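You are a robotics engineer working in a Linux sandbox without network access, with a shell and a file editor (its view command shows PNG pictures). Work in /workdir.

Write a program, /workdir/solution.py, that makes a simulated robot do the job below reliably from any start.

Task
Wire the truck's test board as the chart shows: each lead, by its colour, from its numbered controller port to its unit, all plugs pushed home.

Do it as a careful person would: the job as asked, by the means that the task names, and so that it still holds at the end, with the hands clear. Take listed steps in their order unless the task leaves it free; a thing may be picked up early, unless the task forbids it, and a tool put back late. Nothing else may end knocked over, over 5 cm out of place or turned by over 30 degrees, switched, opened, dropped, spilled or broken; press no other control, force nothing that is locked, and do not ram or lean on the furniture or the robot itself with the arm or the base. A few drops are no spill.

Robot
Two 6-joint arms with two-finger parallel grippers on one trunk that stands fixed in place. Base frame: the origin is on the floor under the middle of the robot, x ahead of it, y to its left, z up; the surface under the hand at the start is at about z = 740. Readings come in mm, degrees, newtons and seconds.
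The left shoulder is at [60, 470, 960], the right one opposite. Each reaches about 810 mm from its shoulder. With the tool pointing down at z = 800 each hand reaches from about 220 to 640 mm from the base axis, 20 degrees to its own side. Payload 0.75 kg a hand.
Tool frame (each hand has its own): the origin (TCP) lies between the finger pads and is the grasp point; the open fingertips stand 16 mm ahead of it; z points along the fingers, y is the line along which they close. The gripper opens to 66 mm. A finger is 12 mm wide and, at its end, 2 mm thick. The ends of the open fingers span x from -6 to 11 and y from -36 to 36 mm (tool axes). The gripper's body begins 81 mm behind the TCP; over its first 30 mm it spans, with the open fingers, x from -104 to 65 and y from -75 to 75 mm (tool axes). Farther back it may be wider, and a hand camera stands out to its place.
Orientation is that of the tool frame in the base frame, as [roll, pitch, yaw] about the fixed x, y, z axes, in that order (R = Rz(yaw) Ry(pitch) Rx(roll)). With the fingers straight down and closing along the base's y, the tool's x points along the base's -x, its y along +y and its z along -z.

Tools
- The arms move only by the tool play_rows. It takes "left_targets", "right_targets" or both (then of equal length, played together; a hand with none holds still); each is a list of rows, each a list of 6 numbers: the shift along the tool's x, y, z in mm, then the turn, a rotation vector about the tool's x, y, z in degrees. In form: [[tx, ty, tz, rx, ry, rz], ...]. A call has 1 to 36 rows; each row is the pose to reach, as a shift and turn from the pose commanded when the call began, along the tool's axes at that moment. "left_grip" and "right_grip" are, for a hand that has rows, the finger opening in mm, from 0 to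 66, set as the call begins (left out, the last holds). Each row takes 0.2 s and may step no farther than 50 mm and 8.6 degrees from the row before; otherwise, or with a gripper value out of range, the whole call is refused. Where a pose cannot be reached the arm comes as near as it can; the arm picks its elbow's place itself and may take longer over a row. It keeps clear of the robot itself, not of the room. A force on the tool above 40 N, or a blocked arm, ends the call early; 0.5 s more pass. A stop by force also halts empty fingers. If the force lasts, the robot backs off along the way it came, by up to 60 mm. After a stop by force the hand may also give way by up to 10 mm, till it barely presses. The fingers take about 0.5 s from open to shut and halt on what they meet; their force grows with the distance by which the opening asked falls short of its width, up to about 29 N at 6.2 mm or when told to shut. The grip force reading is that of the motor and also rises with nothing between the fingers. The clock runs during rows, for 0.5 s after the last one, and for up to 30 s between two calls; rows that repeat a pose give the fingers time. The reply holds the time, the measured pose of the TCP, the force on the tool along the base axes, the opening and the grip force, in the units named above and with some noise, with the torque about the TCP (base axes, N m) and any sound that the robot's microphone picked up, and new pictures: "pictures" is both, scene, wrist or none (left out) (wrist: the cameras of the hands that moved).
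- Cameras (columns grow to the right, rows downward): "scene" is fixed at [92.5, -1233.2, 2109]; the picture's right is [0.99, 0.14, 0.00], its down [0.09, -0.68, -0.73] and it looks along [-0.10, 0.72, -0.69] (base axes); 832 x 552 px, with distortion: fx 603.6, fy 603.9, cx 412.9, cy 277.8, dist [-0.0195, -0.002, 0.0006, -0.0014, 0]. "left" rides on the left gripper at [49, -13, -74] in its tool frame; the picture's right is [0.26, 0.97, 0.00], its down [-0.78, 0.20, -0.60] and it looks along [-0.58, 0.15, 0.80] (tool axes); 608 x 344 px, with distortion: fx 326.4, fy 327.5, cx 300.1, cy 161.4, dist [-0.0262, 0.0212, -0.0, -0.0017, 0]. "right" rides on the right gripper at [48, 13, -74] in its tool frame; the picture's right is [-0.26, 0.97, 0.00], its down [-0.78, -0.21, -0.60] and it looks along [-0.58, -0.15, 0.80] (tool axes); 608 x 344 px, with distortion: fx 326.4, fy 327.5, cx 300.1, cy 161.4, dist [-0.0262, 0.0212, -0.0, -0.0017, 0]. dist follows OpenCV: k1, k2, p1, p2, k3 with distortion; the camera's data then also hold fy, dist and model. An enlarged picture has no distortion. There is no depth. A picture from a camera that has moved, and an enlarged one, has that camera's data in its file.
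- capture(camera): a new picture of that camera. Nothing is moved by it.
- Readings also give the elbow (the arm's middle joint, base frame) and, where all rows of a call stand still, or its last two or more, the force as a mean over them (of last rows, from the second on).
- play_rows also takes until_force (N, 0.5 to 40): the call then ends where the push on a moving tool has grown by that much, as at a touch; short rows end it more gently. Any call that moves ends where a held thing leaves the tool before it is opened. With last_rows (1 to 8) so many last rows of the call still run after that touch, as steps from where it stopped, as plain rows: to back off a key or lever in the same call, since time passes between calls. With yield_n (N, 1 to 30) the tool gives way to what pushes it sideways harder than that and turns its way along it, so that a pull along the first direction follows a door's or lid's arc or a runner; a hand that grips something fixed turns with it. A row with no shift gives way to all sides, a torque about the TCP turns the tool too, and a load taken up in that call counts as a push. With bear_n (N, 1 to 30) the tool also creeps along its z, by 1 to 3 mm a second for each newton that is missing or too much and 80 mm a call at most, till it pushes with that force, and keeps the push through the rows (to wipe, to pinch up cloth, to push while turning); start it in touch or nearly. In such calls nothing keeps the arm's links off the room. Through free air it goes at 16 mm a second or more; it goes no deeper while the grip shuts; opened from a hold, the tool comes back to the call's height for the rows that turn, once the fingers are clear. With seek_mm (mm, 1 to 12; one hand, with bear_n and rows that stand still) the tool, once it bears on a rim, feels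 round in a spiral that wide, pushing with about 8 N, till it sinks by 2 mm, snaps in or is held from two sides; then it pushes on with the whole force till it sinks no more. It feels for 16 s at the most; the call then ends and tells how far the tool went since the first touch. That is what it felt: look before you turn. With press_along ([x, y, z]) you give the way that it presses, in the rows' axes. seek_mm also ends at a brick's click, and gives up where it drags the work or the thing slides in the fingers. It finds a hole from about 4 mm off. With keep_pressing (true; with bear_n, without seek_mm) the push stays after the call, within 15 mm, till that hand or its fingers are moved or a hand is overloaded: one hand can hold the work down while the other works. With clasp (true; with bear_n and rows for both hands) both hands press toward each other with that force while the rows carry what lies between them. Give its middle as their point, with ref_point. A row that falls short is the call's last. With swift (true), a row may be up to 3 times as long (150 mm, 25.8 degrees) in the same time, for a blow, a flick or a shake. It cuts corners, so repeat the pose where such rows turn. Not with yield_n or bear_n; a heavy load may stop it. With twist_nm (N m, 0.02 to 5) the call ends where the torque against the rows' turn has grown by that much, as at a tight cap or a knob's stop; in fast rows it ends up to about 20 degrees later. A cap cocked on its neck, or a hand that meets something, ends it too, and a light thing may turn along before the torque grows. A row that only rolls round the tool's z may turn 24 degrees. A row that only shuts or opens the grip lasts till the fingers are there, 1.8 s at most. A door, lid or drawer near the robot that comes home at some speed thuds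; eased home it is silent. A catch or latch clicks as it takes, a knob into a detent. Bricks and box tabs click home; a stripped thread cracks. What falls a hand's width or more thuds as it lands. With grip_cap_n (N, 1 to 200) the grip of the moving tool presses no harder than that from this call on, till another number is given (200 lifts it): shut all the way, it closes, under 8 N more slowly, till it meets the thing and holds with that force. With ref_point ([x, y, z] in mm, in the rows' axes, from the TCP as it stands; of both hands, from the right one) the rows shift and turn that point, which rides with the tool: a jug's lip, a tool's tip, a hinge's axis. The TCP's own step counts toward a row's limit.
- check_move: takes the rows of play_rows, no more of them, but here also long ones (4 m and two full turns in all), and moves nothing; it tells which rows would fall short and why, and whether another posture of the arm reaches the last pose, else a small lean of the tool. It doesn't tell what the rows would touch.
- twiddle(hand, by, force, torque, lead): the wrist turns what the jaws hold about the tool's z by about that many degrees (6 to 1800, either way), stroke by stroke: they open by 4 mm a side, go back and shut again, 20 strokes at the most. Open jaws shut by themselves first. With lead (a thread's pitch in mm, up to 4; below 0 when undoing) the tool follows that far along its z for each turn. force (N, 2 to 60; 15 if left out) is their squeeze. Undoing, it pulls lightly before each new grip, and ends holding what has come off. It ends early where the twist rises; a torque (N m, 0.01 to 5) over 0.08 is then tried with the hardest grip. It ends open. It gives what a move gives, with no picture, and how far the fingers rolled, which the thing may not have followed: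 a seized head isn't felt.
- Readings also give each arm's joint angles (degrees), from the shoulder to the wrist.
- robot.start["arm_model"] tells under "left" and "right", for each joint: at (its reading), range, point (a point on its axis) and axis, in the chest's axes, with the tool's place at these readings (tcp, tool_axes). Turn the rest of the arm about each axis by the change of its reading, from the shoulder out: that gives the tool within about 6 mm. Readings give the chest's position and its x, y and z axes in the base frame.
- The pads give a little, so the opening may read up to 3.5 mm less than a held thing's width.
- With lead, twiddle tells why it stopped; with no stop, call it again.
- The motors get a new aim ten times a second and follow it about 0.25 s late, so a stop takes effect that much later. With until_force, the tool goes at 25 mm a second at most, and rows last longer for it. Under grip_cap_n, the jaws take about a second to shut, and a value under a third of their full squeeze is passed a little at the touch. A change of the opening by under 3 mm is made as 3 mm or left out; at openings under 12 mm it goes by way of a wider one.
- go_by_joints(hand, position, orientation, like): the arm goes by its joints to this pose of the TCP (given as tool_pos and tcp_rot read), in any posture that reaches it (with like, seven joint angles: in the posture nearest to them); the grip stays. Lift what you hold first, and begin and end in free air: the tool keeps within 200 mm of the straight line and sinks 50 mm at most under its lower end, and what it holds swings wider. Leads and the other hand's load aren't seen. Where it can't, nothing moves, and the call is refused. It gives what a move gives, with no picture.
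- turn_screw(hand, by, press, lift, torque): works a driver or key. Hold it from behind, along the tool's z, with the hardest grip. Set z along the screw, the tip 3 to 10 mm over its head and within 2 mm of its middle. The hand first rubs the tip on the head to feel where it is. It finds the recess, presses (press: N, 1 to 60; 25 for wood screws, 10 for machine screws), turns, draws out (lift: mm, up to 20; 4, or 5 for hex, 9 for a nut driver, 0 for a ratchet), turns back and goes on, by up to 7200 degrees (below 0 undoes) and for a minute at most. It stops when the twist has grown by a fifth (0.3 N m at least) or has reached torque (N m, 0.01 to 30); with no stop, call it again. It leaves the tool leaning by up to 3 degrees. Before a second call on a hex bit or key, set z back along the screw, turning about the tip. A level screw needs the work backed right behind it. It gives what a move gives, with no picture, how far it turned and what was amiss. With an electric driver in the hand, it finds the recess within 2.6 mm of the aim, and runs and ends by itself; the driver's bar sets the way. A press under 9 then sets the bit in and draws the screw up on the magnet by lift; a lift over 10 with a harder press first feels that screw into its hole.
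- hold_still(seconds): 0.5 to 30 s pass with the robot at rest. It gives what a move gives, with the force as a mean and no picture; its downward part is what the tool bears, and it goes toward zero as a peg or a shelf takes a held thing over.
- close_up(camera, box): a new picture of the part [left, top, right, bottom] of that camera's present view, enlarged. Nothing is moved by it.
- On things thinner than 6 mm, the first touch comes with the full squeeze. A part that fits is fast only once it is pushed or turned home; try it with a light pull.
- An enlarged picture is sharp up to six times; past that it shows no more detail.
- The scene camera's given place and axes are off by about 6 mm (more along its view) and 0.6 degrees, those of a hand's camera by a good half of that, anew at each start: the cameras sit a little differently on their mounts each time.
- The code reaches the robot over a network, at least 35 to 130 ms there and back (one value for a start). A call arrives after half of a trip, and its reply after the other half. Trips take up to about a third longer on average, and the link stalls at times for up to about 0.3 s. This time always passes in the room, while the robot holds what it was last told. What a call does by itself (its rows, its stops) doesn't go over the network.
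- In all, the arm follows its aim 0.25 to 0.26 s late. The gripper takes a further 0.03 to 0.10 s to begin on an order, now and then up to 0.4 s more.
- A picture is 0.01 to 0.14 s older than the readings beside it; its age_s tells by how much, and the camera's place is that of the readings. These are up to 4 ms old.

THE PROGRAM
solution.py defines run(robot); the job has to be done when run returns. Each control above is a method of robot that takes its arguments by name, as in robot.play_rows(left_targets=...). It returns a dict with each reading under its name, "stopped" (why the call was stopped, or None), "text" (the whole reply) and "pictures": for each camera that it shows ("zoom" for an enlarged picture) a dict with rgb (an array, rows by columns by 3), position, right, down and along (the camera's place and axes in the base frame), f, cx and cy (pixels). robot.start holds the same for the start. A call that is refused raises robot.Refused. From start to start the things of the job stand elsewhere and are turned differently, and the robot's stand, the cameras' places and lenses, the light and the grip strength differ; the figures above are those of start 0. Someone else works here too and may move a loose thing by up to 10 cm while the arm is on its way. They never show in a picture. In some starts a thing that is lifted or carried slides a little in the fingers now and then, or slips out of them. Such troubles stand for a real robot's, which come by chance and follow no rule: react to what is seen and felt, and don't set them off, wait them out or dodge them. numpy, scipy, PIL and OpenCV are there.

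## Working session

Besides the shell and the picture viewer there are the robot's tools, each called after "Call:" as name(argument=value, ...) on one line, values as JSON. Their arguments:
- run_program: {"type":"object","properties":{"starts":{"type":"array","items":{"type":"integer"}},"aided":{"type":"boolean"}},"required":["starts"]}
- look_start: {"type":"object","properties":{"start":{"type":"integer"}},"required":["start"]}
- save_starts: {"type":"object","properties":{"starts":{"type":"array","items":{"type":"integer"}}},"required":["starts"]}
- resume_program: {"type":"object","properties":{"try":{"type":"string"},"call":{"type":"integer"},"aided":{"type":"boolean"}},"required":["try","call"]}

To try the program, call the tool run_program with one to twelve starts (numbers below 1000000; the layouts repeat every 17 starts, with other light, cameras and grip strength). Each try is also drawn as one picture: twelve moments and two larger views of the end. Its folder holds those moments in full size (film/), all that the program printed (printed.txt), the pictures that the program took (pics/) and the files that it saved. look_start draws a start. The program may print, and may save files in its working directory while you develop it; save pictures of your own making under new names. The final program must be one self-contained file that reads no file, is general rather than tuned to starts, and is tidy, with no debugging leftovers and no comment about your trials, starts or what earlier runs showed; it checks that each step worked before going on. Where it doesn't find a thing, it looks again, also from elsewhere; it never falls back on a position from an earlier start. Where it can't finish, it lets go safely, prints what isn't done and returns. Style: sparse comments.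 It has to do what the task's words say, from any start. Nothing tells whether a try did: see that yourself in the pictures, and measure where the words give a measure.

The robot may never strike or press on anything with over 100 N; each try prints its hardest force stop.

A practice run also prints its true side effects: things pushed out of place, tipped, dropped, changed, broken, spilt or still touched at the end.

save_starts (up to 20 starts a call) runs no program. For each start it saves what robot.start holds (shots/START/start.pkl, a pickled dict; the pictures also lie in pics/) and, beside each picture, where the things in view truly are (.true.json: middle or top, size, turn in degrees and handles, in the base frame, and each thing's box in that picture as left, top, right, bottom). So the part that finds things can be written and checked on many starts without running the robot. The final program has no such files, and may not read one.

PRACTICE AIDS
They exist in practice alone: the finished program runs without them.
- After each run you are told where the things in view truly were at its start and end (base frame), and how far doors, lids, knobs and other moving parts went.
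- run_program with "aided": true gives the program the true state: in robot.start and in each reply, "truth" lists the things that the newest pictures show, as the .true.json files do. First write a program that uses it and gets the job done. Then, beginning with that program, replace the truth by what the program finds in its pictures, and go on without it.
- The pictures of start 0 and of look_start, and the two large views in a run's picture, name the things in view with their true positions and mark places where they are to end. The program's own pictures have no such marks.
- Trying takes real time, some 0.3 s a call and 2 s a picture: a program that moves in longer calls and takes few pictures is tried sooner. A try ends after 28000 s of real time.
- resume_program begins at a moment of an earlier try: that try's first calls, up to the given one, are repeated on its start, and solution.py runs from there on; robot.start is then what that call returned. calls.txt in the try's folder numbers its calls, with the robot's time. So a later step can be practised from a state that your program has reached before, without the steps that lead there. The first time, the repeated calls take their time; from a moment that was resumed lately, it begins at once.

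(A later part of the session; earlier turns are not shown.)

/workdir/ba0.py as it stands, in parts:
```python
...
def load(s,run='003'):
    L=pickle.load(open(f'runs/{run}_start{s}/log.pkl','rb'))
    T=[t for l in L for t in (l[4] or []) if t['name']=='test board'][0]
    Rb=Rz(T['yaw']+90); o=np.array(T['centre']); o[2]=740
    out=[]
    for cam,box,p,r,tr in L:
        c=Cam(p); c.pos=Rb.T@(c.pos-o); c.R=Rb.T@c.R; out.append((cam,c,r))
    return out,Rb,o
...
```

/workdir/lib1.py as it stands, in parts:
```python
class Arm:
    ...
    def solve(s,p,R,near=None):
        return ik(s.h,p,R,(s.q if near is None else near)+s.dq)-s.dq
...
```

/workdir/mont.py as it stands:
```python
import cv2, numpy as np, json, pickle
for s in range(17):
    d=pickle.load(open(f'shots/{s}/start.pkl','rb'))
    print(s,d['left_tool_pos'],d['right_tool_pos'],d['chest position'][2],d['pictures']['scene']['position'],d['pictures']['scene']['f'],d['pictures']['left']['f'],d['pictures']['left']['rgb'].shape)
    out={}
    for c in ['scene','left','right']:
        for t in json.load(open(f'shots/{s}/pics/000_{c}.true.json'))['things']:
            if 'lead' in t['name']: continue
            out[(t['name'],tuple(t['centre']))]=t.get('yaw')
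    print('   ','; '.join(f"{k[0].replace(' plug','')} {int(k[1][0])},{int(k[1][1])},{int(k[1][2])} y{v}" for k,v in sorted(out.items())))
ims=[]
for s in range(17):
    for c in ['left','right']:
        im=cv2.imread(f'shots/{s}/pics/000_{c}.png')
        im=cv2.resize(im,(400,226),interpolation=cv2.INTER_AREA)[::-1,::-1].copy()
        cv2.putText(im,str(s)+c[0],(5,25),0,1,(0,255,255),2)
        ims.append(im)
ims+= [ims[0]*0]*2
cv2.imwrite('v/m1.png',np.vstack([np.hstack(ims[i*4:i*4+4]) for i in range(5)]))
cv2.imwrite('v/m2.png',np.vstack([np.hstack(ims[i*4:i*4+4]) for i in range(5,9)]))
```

```bash
mkdir -p /workdir/old && cd /workdir && mv ba.pkl mont.py old/ 2>/dev/null; cat > p1.py <<'E'
"""Wires the truck's test board as its chart shows.

One hand takes a plug off the table and stands it over its socket, the other hand's camera
lines it up, and the plug is pushed home. Units: mm, degrees, newtons.
"""
import itertools
from collections import namedtuple

import cv2
import numpy as np
from numpy.linalg import inv, norm

# ---------------------------------------------------------------- geometry

UP = np.array([0., 0., 1.])


def turn(vector):
    return cv2.Rodrigues(np.radians(np.asarray(vector, float)))[0]


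def turn_of(rotation):
    return np.degrees(cv2.Rodrigues(np.ascontiguousarray(rotation))[0].ravel())


def frame(position=(0, 0, 0), rotation=np.eye(3)):
    pose = np.eye(4)
    pose[:3, :3], pose[:3, 3] = rotation, position
    return pose


def flat(x, y, z, yaw):
    return frame((x, y, z), turn((0, 0, yaw)))


def nudge(x):
    return frame(x[:3], turn(x[3:]))


def shifted(pose, shift):
    return frame(shift) @ pose


def difference(a, b):
    """Shift and turn from pose a to pose b, along the axes of a."""
    return np.r_[(b[:3, 3] - a[:3, 3]) @ a[:3, :3], turn_of(a[:3, :3].T @ b[:3, :3])]


def place(pose, points):
    return np.asarray(points) @ pose[:3, :3].T + pose[:3, 3]


def heading(vector):
    return np.degrees(np.arctan2(vector[1], vector[0]))


def wrap(angle):
    return (angle + 180) % 360 - 180


def pointing(azimuth, tilt):
    """Tool axes with the fingers tilted from straight down toward an azimuth."""
    return turn((0, 0, azimuth)) @ turn((0, -tilt, 0)) @ np.diag([-1., 1., -1.])


def estimate(residuals, sigma, start=None, rounds=5, outlier=1.):
    """Robust least squares with a zero-mean prior. Gives the estimate and its covariance."""
    prior = 1 / np.square(sigma, dtype=float)
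    x = np.zeros(len(prior)) if start is None else start
    for _ in range(rounds):
        r = residuals(x)
        slope = np.column_stack([(residuals(x + d) - r) / .02 for d in np.eye(len(x)) * .02])
        weighted = slope.T / (1 + (r / outlier) ** 2)
        covariance = inv(weighted @ slope + np.diag(prior))
        x = x - covariance @ (weighted @ r + prior * x)
    return x, covariance


# ---------------------------------------------------------------- shapes of the things

Solid = namedtuple('Solid', 'points colour')


def block(low, high, bevel=0.):
    middle, half = np.add(low, high) / 2, np.subtract(high, low) / 2
    return np.array([middle + np.array(sign) * (half - bevel + bevel * axis)
                     for sign in itertools.product((-1, 1), repeat=3) for axis in np.eye(3)])


def lathe(*rings):
    angles = np.radians(np.arange(0, 360, 20))
    return np.array([(x, r * np.cos(a), r * np.sin(a)) for x, r in rings for a in angles])


LEAD_COLOURS = ('red', 'orange', 'yellow', 'blue')
HUES = {'red': (-18, 12, .5), 'orange': (14, 39, .63), 'yellow': (42, 68, .48),
        'green': (100, 170, .3), 'blue': (200, 238, .45), 'purple': (245, 300, .28)}

# Board frame: x away from the robot, y to its left, z up from the table.
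UNITS = {'blue': 215, 'green': 130, 'red': -130, 'purple': -215}
SOCKETS = {**{port: np.array([-20, 90 - 36 * port, 38.3]) for port in (1, 2, 3, 4)},
           **{colour: np.array([-28.2, y, 34.5]) for colour, y in UNITS.items()}}
BOARD = [Solid(block((-75, -260, 0), (75, 260, 13), 1), None),
         Solid(block((-55.3, -74, 13), (1.5, 74, 38.3), 1), 'dark'),
         *(Solid(block((-58.4, y - 25, 13), (-13.8, y + 25, 34.5), 1), colour)
           for colour, y in UNITS.items())]
RING_RADIUS = 3.7

# Plug frame: origin in the middle of the body, x along the pin.
BODY = block((-10, -6, -6), (10, 6, 6), .9)
BOOT = lathe((-10, 4.2), (-19, 2.8))
PIN = lathe((10, 2.7), (18.5, 2.7), (20, 1.5))


def plug_shape(colour):
    return [Solid(BODY, colour), Solid(BOOT, colour), Solid(PIN, None)]


# A finger's cross-sections in the tool frame: z, x from, x to, thickness.
FINGER = [(16, -2.5, 7.5, 1.5), (-30, -14, 20, 12), (-54, -25, 33, 20)]


def finger(side, gap, sections=FINGER):
    return np.array([(x, side * (gap / 2 + y), z) for z, x0, x1, thick in sections
                     for x in (x0, x1) for y in (0, thick)])


E
cat > p2.py <<'E'
# ---------------------------------------------------------------- pictures

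Fit = namedtuple('Fit', 'x pose covariance support count')


class View:
    """An undistorted picture with the pose of its camera."""

    def __init__(self, picture):
        self.rgb, self.f = picture['rgb'], picture['f']
        self.centre = np.array([picture['cx'], picture['cy']])
        axes = np.column_stack([picture['right'], picture['down'], picture['along']])
        self.pose = frame(picture['position'], turn(turn_of(axes)))
        if np.any(picture.get('dist', 0)):
            ideal = np.array([[self.f, 0, picture['cx']], [0, self.f, picture['cy']], [0, 0, 1]])
            lens = ideal.copy()
            lens[1, 1] = picture['fy']
            self.rgb = cv2.undistort(self.rgb, lens, np.array(picture['dist']), None, ideal)
        soft = cv2.GaussianBlur(self.rgb.astype(np.float32), (0, 0), .8)
        self.tone = np.sqrt(soft + 4)
        hue, strength, light = cv2.split(cv2.cvtColor(soft / 255, cv2.COLOR_RGB2HSV))
        self.masks = {name: ((hue - low) % 360 < high - low) & (strength > least) & (light > .1)
                      for name, (low, high, least) in HUES.items()}
        self.masks['dark'] = (light < .5) & ((strength < .4) | (light < .15))
        self.masks[None] = np.ones(hue.shape, bool)
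        self.size = np.array(hue.shape[::-1])
        self.blockers = []

    @property
    def eye(self):
        return self.pose[:3, 3]

    def depth(self, points):
        return (points - self.eye) @ self.pose[:3, 2]

    def pixel(self, points):
        local = (points - self.eye) @ self.pose[:3, :3]
        return local[..., :2] / np.maximum(local[..., 2:], 1) * self.f + self.centre

    def on_level(self, pixel, z):
        """Where the ray through a pixel meets a level plane, or None."""
        ray = self.pose[:3, :3] @ np.r_[(pixel - self.centre) / self.f, 1]
        return self.eye + ray * (z - self.eye[2]) / ray[2] if ray[2] < -.15 else None

    def inside(self, pixels, margin=0):
        return np.all((pixels >= margin) & (pixels <= self.size - 1 - margin), axis=-1)

    @staticmethod
    def sample(image, pixels):
        grid = pixels.reshape(-1, pixels.shape[-2], 2).astype(np.float32)
        values = cv2.remap(image.astype(np.float32), grid, None, cv2.INTER_LINEAR,
                           borderMode=cv2.BORDER_REPLICATE)
        return values.reshape(pixels.shape[:-1] + image.shape[2:])

    def paint(self, shapes):
        """Numbers each pixel by the last of these convex shapes that covers it."""
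        canvas = np.zeros(self.size[::-1], np.uint8)
        for number, points in enumerate(shapes, 1):
            if self.depth(points).min() > 5:
                hull = cv2.convexHull((self.pixel(points) * 8).round().astype(np.int32))
                cv2.fillConvexPoly(canvas, hull, number, shift=3)
        return canvas

    def outline(self, solids, pose, step):
        """Points on the solids' visible silhouettes, with their outward normals and colours."""
        solids = sorted(solids, key=lambda s: (
            np.ptp(s.points, axis=0).max() < 300, -norm(place(pose, s.points.mean(0)) - self.eye)))
        shapes = [place(pose, s.points) for s in solids]
        canvas = self.paint(shapes + self.blockers)
        points, normals, colours = [], [], []
        for number, (solid, shape) in enumerate(zip(solids, shapes), 1):
            if self.depth(shape).min() <= 5:
                continue
            pixels = self.pixel(shape)
            hull = cv2.convexHull(pixels.astype(np.float32), returnPoints=False).ravel()
            for a, b in zip(hull, np.roll(hull, -1)):
                edge = pixels[b] - pixels[a]
                count = int(norm(shape[b] - shape[a]) / step + .5)
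                if count == 0 or norm(edge) < 2:
                    continue
                normal = np.array([edge[1], -edge[0]]) / norm(edge)
                part = (np.arange(count)[:, None] + .5) / count
                line = solid.points[a] + part * (solid.points[b] - solid.points[a])
                at = self.pixel(place(pose, line))
                line, at = line[self.inside(at, 5)], at[self.inside(at, 5)]
                within, beyond = ((at + d * normal).round().astype(int) for d in (-1.5, 2.5))
                seen = ((canvas[within[:, 1], within[:, 0]] == number)
                        & (canvas[beyond[:, 1], beyond[:, 0]] < number))
                points += list(line[seen])
                normals += [normal] * seen.sum()
                colours += [solid.colour] * seen.sum()
        return np.reshape(points, (-1, 3)), np.reshape(normals, (-1, 2)), colours

    def edge_strength(self, pixels, normals, colours):
        """How much each of the pixels (a row for each normal) looks like the rim of its colour."""
        across = normals[:, None]
        step = self.sample(self.tone, pixels + across) - self.sample(self.tone, pixels - across)
        strength = np.minimum(norm(step, axis=-1), 6 + norm(step, axis=-1) / 10)
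        for colour in set(colours) - {None}:
            rows = np.array([c == colour for c in colours])
            mask, at, out = self.masks[colour], pixels[rows], 2.5 * across[rows]
            strength[rows] *= self.sample(mask, at - out) * (1 - .5 * self.sample(mask, at + out))
        return strength * self.inside(pixels, 3)

    def find_edges(self, pixels, normals, colours, reach):
        offsets = np.arange(-reach - .5, reach + .75, .5)
        lines = pixels[:, None] + offsets[:, None] * normals[:, None]
        strength = self.edge_strength(lines, normals, colours)
        best = (strength * (1 - .4 * (offsets / reach) ** 2))[:, 1:-1].argmax(1) + 1
        before, peak, after = (strength[np.arange(len(best)), best + k] for k in (-1, 0, 1))
        fine = np.clip((before - after) / np.minimum(before - 2 * peak + after, -1e-6), -2, 2)
        return pixels + (offsets[best] + fine / 4)[:, None] * normals, peak > .7

    def find_ring(self, pose, socket):
        """The pixel of a socket's light ring, looked for near its expected place."""
        spot = place(pose, socket)
        steps = np.arange(-11, 11.1, .25)
        patch = np.stack(np.meshgrid(steps, steps, [0.], indexing='ij'), -1)[:, :, 0]
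        pixels = self.pixel(place(pose, socket + patch))
        if not self.inside(pixels).all() or self.f * (self.eye - spot)[2] < .4 * self.depth(spot) ** 2:
            return None
        radius = norm(patch, axis=-1)[20:-20, 20:-20]
        ring = np.exp(-.5 * ((radius - RING_RADIUS) / .55) ** 2).astype(np.float32)
        score = cv2.matchTemplate(self.sample(self.rgb.min(2), pixels), ring, cv2.TM_CCOEFF_NORMED)
        score = cv2.resize(score, None, fx=5, fy=5, interpolation=cv2.INTER_CUBIC)
        shift = (np.array(np.unravel_index(score.argmax(), score.shape)) - 2) / 20 - 5
        return self.pixel(place(pose, socket + np.r_[shift, 0])) if score.max() > .55 else None

    def best_shift(self, solids, pose, step, reach):
        """The picture shift, up to reach pixels, that lays the solids' outline best on edges."""
        points, normals, colours = self.outline(solids, pose, step)
        if len(points) == 0:
            return np.zeros(2)
        steps = np.arange(-reach, reach + .1, 1.5)
        shifts = np.stack(np.meshgrid(steps, steps), -1).reshape(-1, 2)
        pixels = self.pixel(place(pose, points))[:, None] + shifts
        score = np.minimum(self.edge_strength(pixels, normals, colours), 2.5).sum(0)
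        return shifts[(score * (1 - .15 * (norm(shifts, axis=1) / reach) ** 2)).argmax()]

    def fit(self, solids, where, sigma, step, reaches, search=0, rings=()):
        """Finds the x that lays the solids, at the pose where(x), on the picture's edges."""
        x = np.zeros(len(sigma))
        shift = self.best_shift(solids, where(x), step, search) if search else 0
        for reach in reaches:
            pose = where(x)
            points, normals, colours = self.outline(solids, pose, step)
            if len(points) < 12:
                return Fit(x, pose, None, 0., 0)
            edges, found = self.find_edges(self.pixel(place(pose, points)) + shift,
                                           normals, colours, reach)
            marks = [(ring, self.find_ring(pose, ring)) for ring in rings if reach < 8]
            marks = [mark for mark in marks if mark[1] is not None]
            shift = 0

            def residuals(x):
                pose = where(x)
                off = ((self.pixel(place(pose, points)) - edges) * normals).sum(1)[found]
                return np.concatenate([off] + [self.pixel(place(pose, ring)) - at
                                               for ring, at in marks for _ in range(6)])

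            x, covariance = estimate(residuals, sigma, x, outlier=max(.8, reach / 3))
        tolerance = 1 + .3 * self.f / self.depth(place(pose, points)).mean()
        count = int((np.abs(residuals(x)[:found.sum()]) < tolerance).sum())
        return Fit(x, where(x), covariance, count / len(points), count)

    def about_camera(self, pose):
        return lambda x: self.pose @ nudge(x) @ inv(self.pose) @ pose

    def blobs(self, mask, least_area):
        _, _, stats, centres = cv2.connectedComponentsWithStats(mask.astype(np.uint8))
        order = np.argsort(-stats[1:, 4]) + 1
        return [(centres[i], stats[i]) for i in order if stats[i, 4] >= least_area]


def opened(mask, size):
    kernel = cv2.getStructuringElement(cv2.MORPH_ELLIPSE, (int(size) | 1,) * 2)
    return cv2.morphologyEx(mask.astype(np.uint8), cv2.MORPH_OPEN, kernel) > 0


E
cat > mk.py <<'E'
import sys
parts=[open(f'/workdir/p{i}.py').read() for i in range(1,7) if __import__('os').path.exists(f'/workdir/p{i}.py')]
src=''.join(parts).rstrip()+'\n'
open('/workdir/sol.py','w').write(src)
if len(sys.argv)>1:
    extra=''.join('\n\n'+open('/workdir/'+f).read() for f in sys.argv[1:] if f!='final')
    open('/workdir/solution.py','w').write(src+extra)
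E
python mk.py
cat > t.py <<'E'
from sol import *
import pickle
np.set_printoptions(precision=2,suppress=True,linewidth=150)
def mount(s):
    R=np.column_stack([[0.2562*s,0.9666,0],[-0.7758,0.2057*s,-0.5965],[-0.5766,0.1528*s,0.8026]])
    return frame((48.6,-13*s,-73.3),turn(turn_of(R)))
L=pickle.load(open('runs/011_start2/log.pkl','rb'))
# silhouette points by threshold near the model
V=[]
for k in [0,1,2,3,5,6,7,8]:
    h=L[k][0]; v=View(L[k][2]); s=1 if h=='left' else -1; v.pose=mount(s); V.append((v,s,L[k][3][h+'_finger_gap']))
def secs(g): return [(16,g[0],g[1],g[2]),(-22,g[3],g[4],g[5])]
g=np.array([-2.5,7.5,1.5,-12,18,10.]); m=np.zeros(12)
for reach in (25,20,15,10,6,4,3,3):
    D=[]
    for v,s,gap in V:
        T=nudge(m[:6] if s>0 else m[6:])
        for side in (1,-1):
            F=finger(side,gap,secs(g))
            P,N,C=v.outline([Solid(F,'dark')],T,1.5); k=P[:,2]>-15; P,N=P[k],N[k]; C=['dark']*len(P)
            e,ok=v.find_edges(v.pixel(place(T,P)),N,C,reach); P,N,e=P[ok],N[ok],e[ok]
            t=(16-P[:,2])/38; x0=g[0]+t*(g[3]-g[0]); x1=g[1]+t*(g[4]-g[1]); th=g[2]+t*(g[5]-g[2])
            D.append((v,s,gap,side,t,(P[:,0]-x0)/(x1-x0),(abs(P[:,1])-gap/2)/th,N,e))
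    def res(x):
        g=x[:6]; out=[]
        for v,s,gap,side,t,a,b,N,e in D:
            T=nudge(x[6:12] if s>0 else x[12:18]); x0=g[0]+t*(g[3]-g[0]); x1=g[1]+t*(g[4]-g[1]); th=g[2]+t*(g[5]-g[2])
            P=np.c_[x0+a*(x1-x0),side*(gap/2+b*th),16-38*t]; out.append(((v.pixel(place(T,P))-e)*N).sum(1))
        return np.concatenate(out)
    x,C=estimate(res,[100]*6+[2,2,2,.35,.35,.35]*2,np.r_[g,m],outlier=max(.7,reach/3)); g,m=x[:6],x[6:]
    print(g,m,np.median(np.abs(res(x))),len(res(x)))
out=[]
for s0 in range(17):
    r=pickle.load(open(f'shots/{s0}/start.pkl','rb'))
    for h,s in (('left',1),('right',-1)):
        v=View(r['pictures'][h]); v.pose=mount(s)
        f=v.fit([Solid(finger(k,66,secs(g)),'dark') for k in (1,-1)],nudge,[2,2,2,.35,.35,.35],1.5,(8,5,3,3),search=24)
        out.append(np.r_[s,f.x,f.support])
out=np.array(out); print(out[:12]); 
for s in (1,-1): print(out[out[:,0]==s].mean(0),out[out[:,0]==s].std(0))
E
python t.py
```

```text
[ 1.05 10.32  1.84 -5.65 20.3  12.64] [-0.8   0.5  -9.54 -1.43 -0.21 -0.52  0.79  1.2  -6.66  1.46  0.43  0.89] 0.676319385137471 765
[ 0.59 10.52  1.39 -4.34 19.22 15.28] [-0.77  0.27 -9.64 -1.81 -0.23 -0.88  0.77  1.18 -6.01  1.69  0.33  0.79] 0.5551636671129245 788
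[ 0.6  10.53  1.34 -4.35 18.98 15.99] [-0.75  0.29 -9.68 -1.7  -0.23 -0.81  0.75  1.14 -5.94  1.61  0.31  0.75] 0.5218933377209761 818
[ 0.63 10.53  1.37 -4.4  18.96 16.13] [-0.73  0.37 -9.74 -1.41 -0.25 -0.59  0.74  1.1  -5.95  1.45  0.33  0.65] 0.4494944941713491 818
[ 0.7  10.55  1.41 -4.55 18.86 16.55] [-0.72  0.52 -9.83 -0.94 -0.26 -0.26  0.73  0.98 -6.01  1.05  0.33  0.41] 0.3530353456303752 814
[ 0.7  10.56  1.45 -4.57 18.72 17.06] [-0.71  0.63 -9.89 -0.63 -0.25 -0.08  0.73  0.86 -6.03  0.72  0.33  0.21] 0.31438817331803703 803
[ 0.7  10.56  1.48 -4.53 18.62 17.38] [-0.72  0.71 -9.9  -0.45 -0.24  0.03  0.74  0.78 -6.07  0.49  0.3   0.08] 0.24714225084678706 787
[ 0.71 10.56  1.49 -4.51 18.6  17.42] [-0.72  0.72 -9.91 -0.42 -0.26  0.04  0.74  0.76 -6.08  0.45  0.3   0.06] 0.2449539708976545 780
[[ 1.   -2.11 -1.87 -1.8  -1.03  0.15 -0.42  0.68]
 [-1.    2.51  2.02 -1.78  0.74  0.45  0.45  0.58]
 [ 1.    1.75  0.36 -0.74 -0.94  0.58 -0.57  0.56]
 [-1.   -1.12 -1.    0.63  1.19 -0.26  0.02  0.55]
 [ 1.   -2.42  1.88 -4.63 -0.62  0.13  0.24  0.44]
 [-1.    0.34  1.06 -4.96  0.88  0.45  0.38  0.62]
 [ 1.    1.47 -2.69  3.31 -0.6   0.89 -0.34  0.59]
 [-1.   -1.73  1.46  3.09  0.71  0.24  0.49  0.63]
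 [ 1.    0.18  0.27 -1.33 -0.23  0.34 -0.36  0.44]
 [-1.    0.01  0.66 -3.36  0.59  0.54  0.7   0.61]
 [ 1.   -3.64 -0.58  3.2  -0.47  0.16 -0.58  0.62]
 [-1.   -1.24  4.86 -2.33  0.69  0.48  1.07  0.55]]
[ 1.   -1.57 -0.75 -0.05 -0.73  0.32 -0.3   0.6 ] [0.   2.25 1.94 2.31 0.27 0.23 0.36 0.07]
[-1.   -1.35  0.7   0.11  0.72  0.3   0.4   0.58] [0.   2.08 1.8  2.8  0.24 0.25 0.34 0.08]
```

```bash
cd /workdir && cat > t.py <<'E'
from sol import *
import pickle
np.set_printoptions(precision=2,suppress=True,linewidth=150)
def mount(s):
    R=np.column_stack([[0.2562*s,0.9666,0],[-0.7758,0.2057*s,-0.5965],[-0.5766,0.1528*s,0.8026]])
    return frame((48.6,-13*s,-73.3),turn(turn_of(R)))
L=pickle.load(open('runs/011_start2/log.pkl','rb'))
V=[]
for k in [0,1,2,3,5,6,7,8]:
    h=L[k][0]; v=View(L[k][2]); s=1 if h=='left' else -1; v.pose=mount(s); V.append((v,s,L[k][3][h+'_finger_gap'],4+(s<0)))
for s0 in range(17):
    r=pickle.load(open(f'shots/{s0}/start.pkl','rb'))
    for h,s in (('left',1),('right',-1)):
        v=View(r['pictures'][h]); v.pose=mount(s); V.append((v,s,66,2*s0+(s<0)))
def pts(g,side,gap,t,a,b):
    x0=g[0]+t*(g[3]-g[0]); x1=g[1]+t*(g[4]-g[1]); th=g[2]+t*(g[5]-g[2])
    return np.c_[x0+a*(x1-x0),side*(gap/2+g[7]+t*g[8]+b*th),g[6]+g[9]*(a-.5)*(1-t)-(g[6]+22)*t]
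tt,aa,bb=np.array(list(itertools.product((0,1.),repeat=3))).T
g=np.array([.7,10.5,1.5,-4.5,18.6,17,16,0,0,0]); m=np.zeros((34,6))
for it,reach in enumerate((25,20,15,10,6,4,3,3)):
    D=[]
    for v,s,gap,j in V:
        T=nudge(m[j])
        for side in (1,-1):
            F=pts(g,side,gap,tt,aa,bb)
            pix=v.pixel(place(T,F)); hull=cv2.convexHull(pix.astype(np.float32),returnPoints=False).ravel(); Q=[];N=[]
            for a,b in zip(hull,np.roll(hull,-1)):
                n=int(norm(F[a]-F[b])/1.5); e=pix[b]-pix[a]
                for u in (np.arange(n)+.5)/max(n,1):
                    q=np.array([tt,aa,bb])[:,a]*(1-u)+u*np.array([tt,aa,bb])[:,b]
                    if q[0]<.75 and n>2: Q.append(q); N.append(np.array([e[1],-e[0]])/norm(e))
            Q=np.array(Q);N=np.array(N); px=v.pixel(place(T,pts(g,side,gap,*Q.T))); k=v.inside(px,8); Q,N,px=Q[k],N[k],px[k]
            e,ok=v.find_edges(px,N,['dark']*len(N),reach)
            D.append((v,j,gap,side,Q[ok],N[ok],e[ok]))
    def res1(g,mj,j): return np.concatenate([((v.pixel(place(nudge(mj),pts(g,side,gap,*Q.T)))-e)*N).sum(1) for v,jj,gap,side,Q,N,e in D if jj==j])
    for _ in range(3):
        H=np.zeros((10+204,)*2); b=np.zeros(214); allr=[]
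        for j in range(34):
            x=np.r_[g,m[j]]; f=lambda x:res1(x[:10],x[10:],j); r=f(x); J=np.column_stack([(f(x+d)-r)/.01 for d in np.eye(16)*.01]); w=1/(1+(r/max(.7,reach/3))**2)
            idx=np.r_[:10,10+6*j:16+6*j]; H[np.ix_(idx,idx)]+=J.T@(J*w[:,None]); b[idx]+=J.T@(w*r); allr.append(r)
        pr=np.r_[[1e-4]*10,np.tile(1/np.array([2,2,2,.35,.35,.35])**2,34)]; x=np.r_[g,m.ravel()]
        x=x-np.linalg.solve(H+np.diag(pr),b+pr*x); g=x[:10]; m=x[10:].reshape(34,6)
    print(g,np.median(np.abs(np.concatenate(allr))))
print(m[::2].mean(0),m[1::2].mean(0),m.std(0)); print(m[:8])
E
python t.py
```

```text
[ -0.03   9.57   1.22 -10.4   17.09  20.11  17.68  -0.18   1.78  -0.67] 0.6352781015033382
[ -1.06   8.95   1.81 -13.1   17.29  15.55  17.3    0.12   3.14  -0.2 ] 0.3294679787937326
[ -1.09   8.94   1.8  -13.56  17.11  15.22  17.01   0.13   3.32  -0.02] 0.25657908030235965
[ -0.97   8.96   1.9  -13.75  17.1   14.99  16.88   0.1    3.4   -0.02] 0.21263275166579584
[ -0.83   9.08   1.85 -13.91  17.01  14.93  16.63   0.06   3.53  -0.04] 0.18207753528822784
[ -0.72   9.17   1.84 -14.02  16.96  14.81  16.39   0.04   3.6   -0.03] 0.15584185694660704
[ -0.66   9.22   1.79 -14.12  16.99  14.71  16.43   0.03   3.64  -0.04] 0.15039083856209293
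[ -0.67   9.21   1.82 -14.15  16.96  14.74  16.47   0.03   3.64  -0.04] 0.15093946427340366
[ 0.23 -0.54 -0.42 -0.02 -0.    0.09] [-0.23 -0.66  0.44  0.06 -0.   -0.3 ] [2.37 1.72 4.05 0.3  0.19 0.76]
[[ -0.39  -1.25  -3.24  -0.14  -0.18   0.2 ]
 [  4.38   1.4   -3.77   0.11   0.07  -0.01]
 [  3.53   1.11  -2.35  -0.17   0.22   0.01]
 [  0.59  -1.68  -0.74   0.26  -0.42  -0.5 ]
 [  0.56   0.92 -10.29  -0.22  -0.49   0.1 ]
 [  2.04   0.52  -6.47   0.1    0.05  -0.12]
 [  3.15  -2.16   1.83   0.01   0.43   0.1 ]
 [ -0.14   0.92   2.08  -0.17  -0.05  -0.02]]
```

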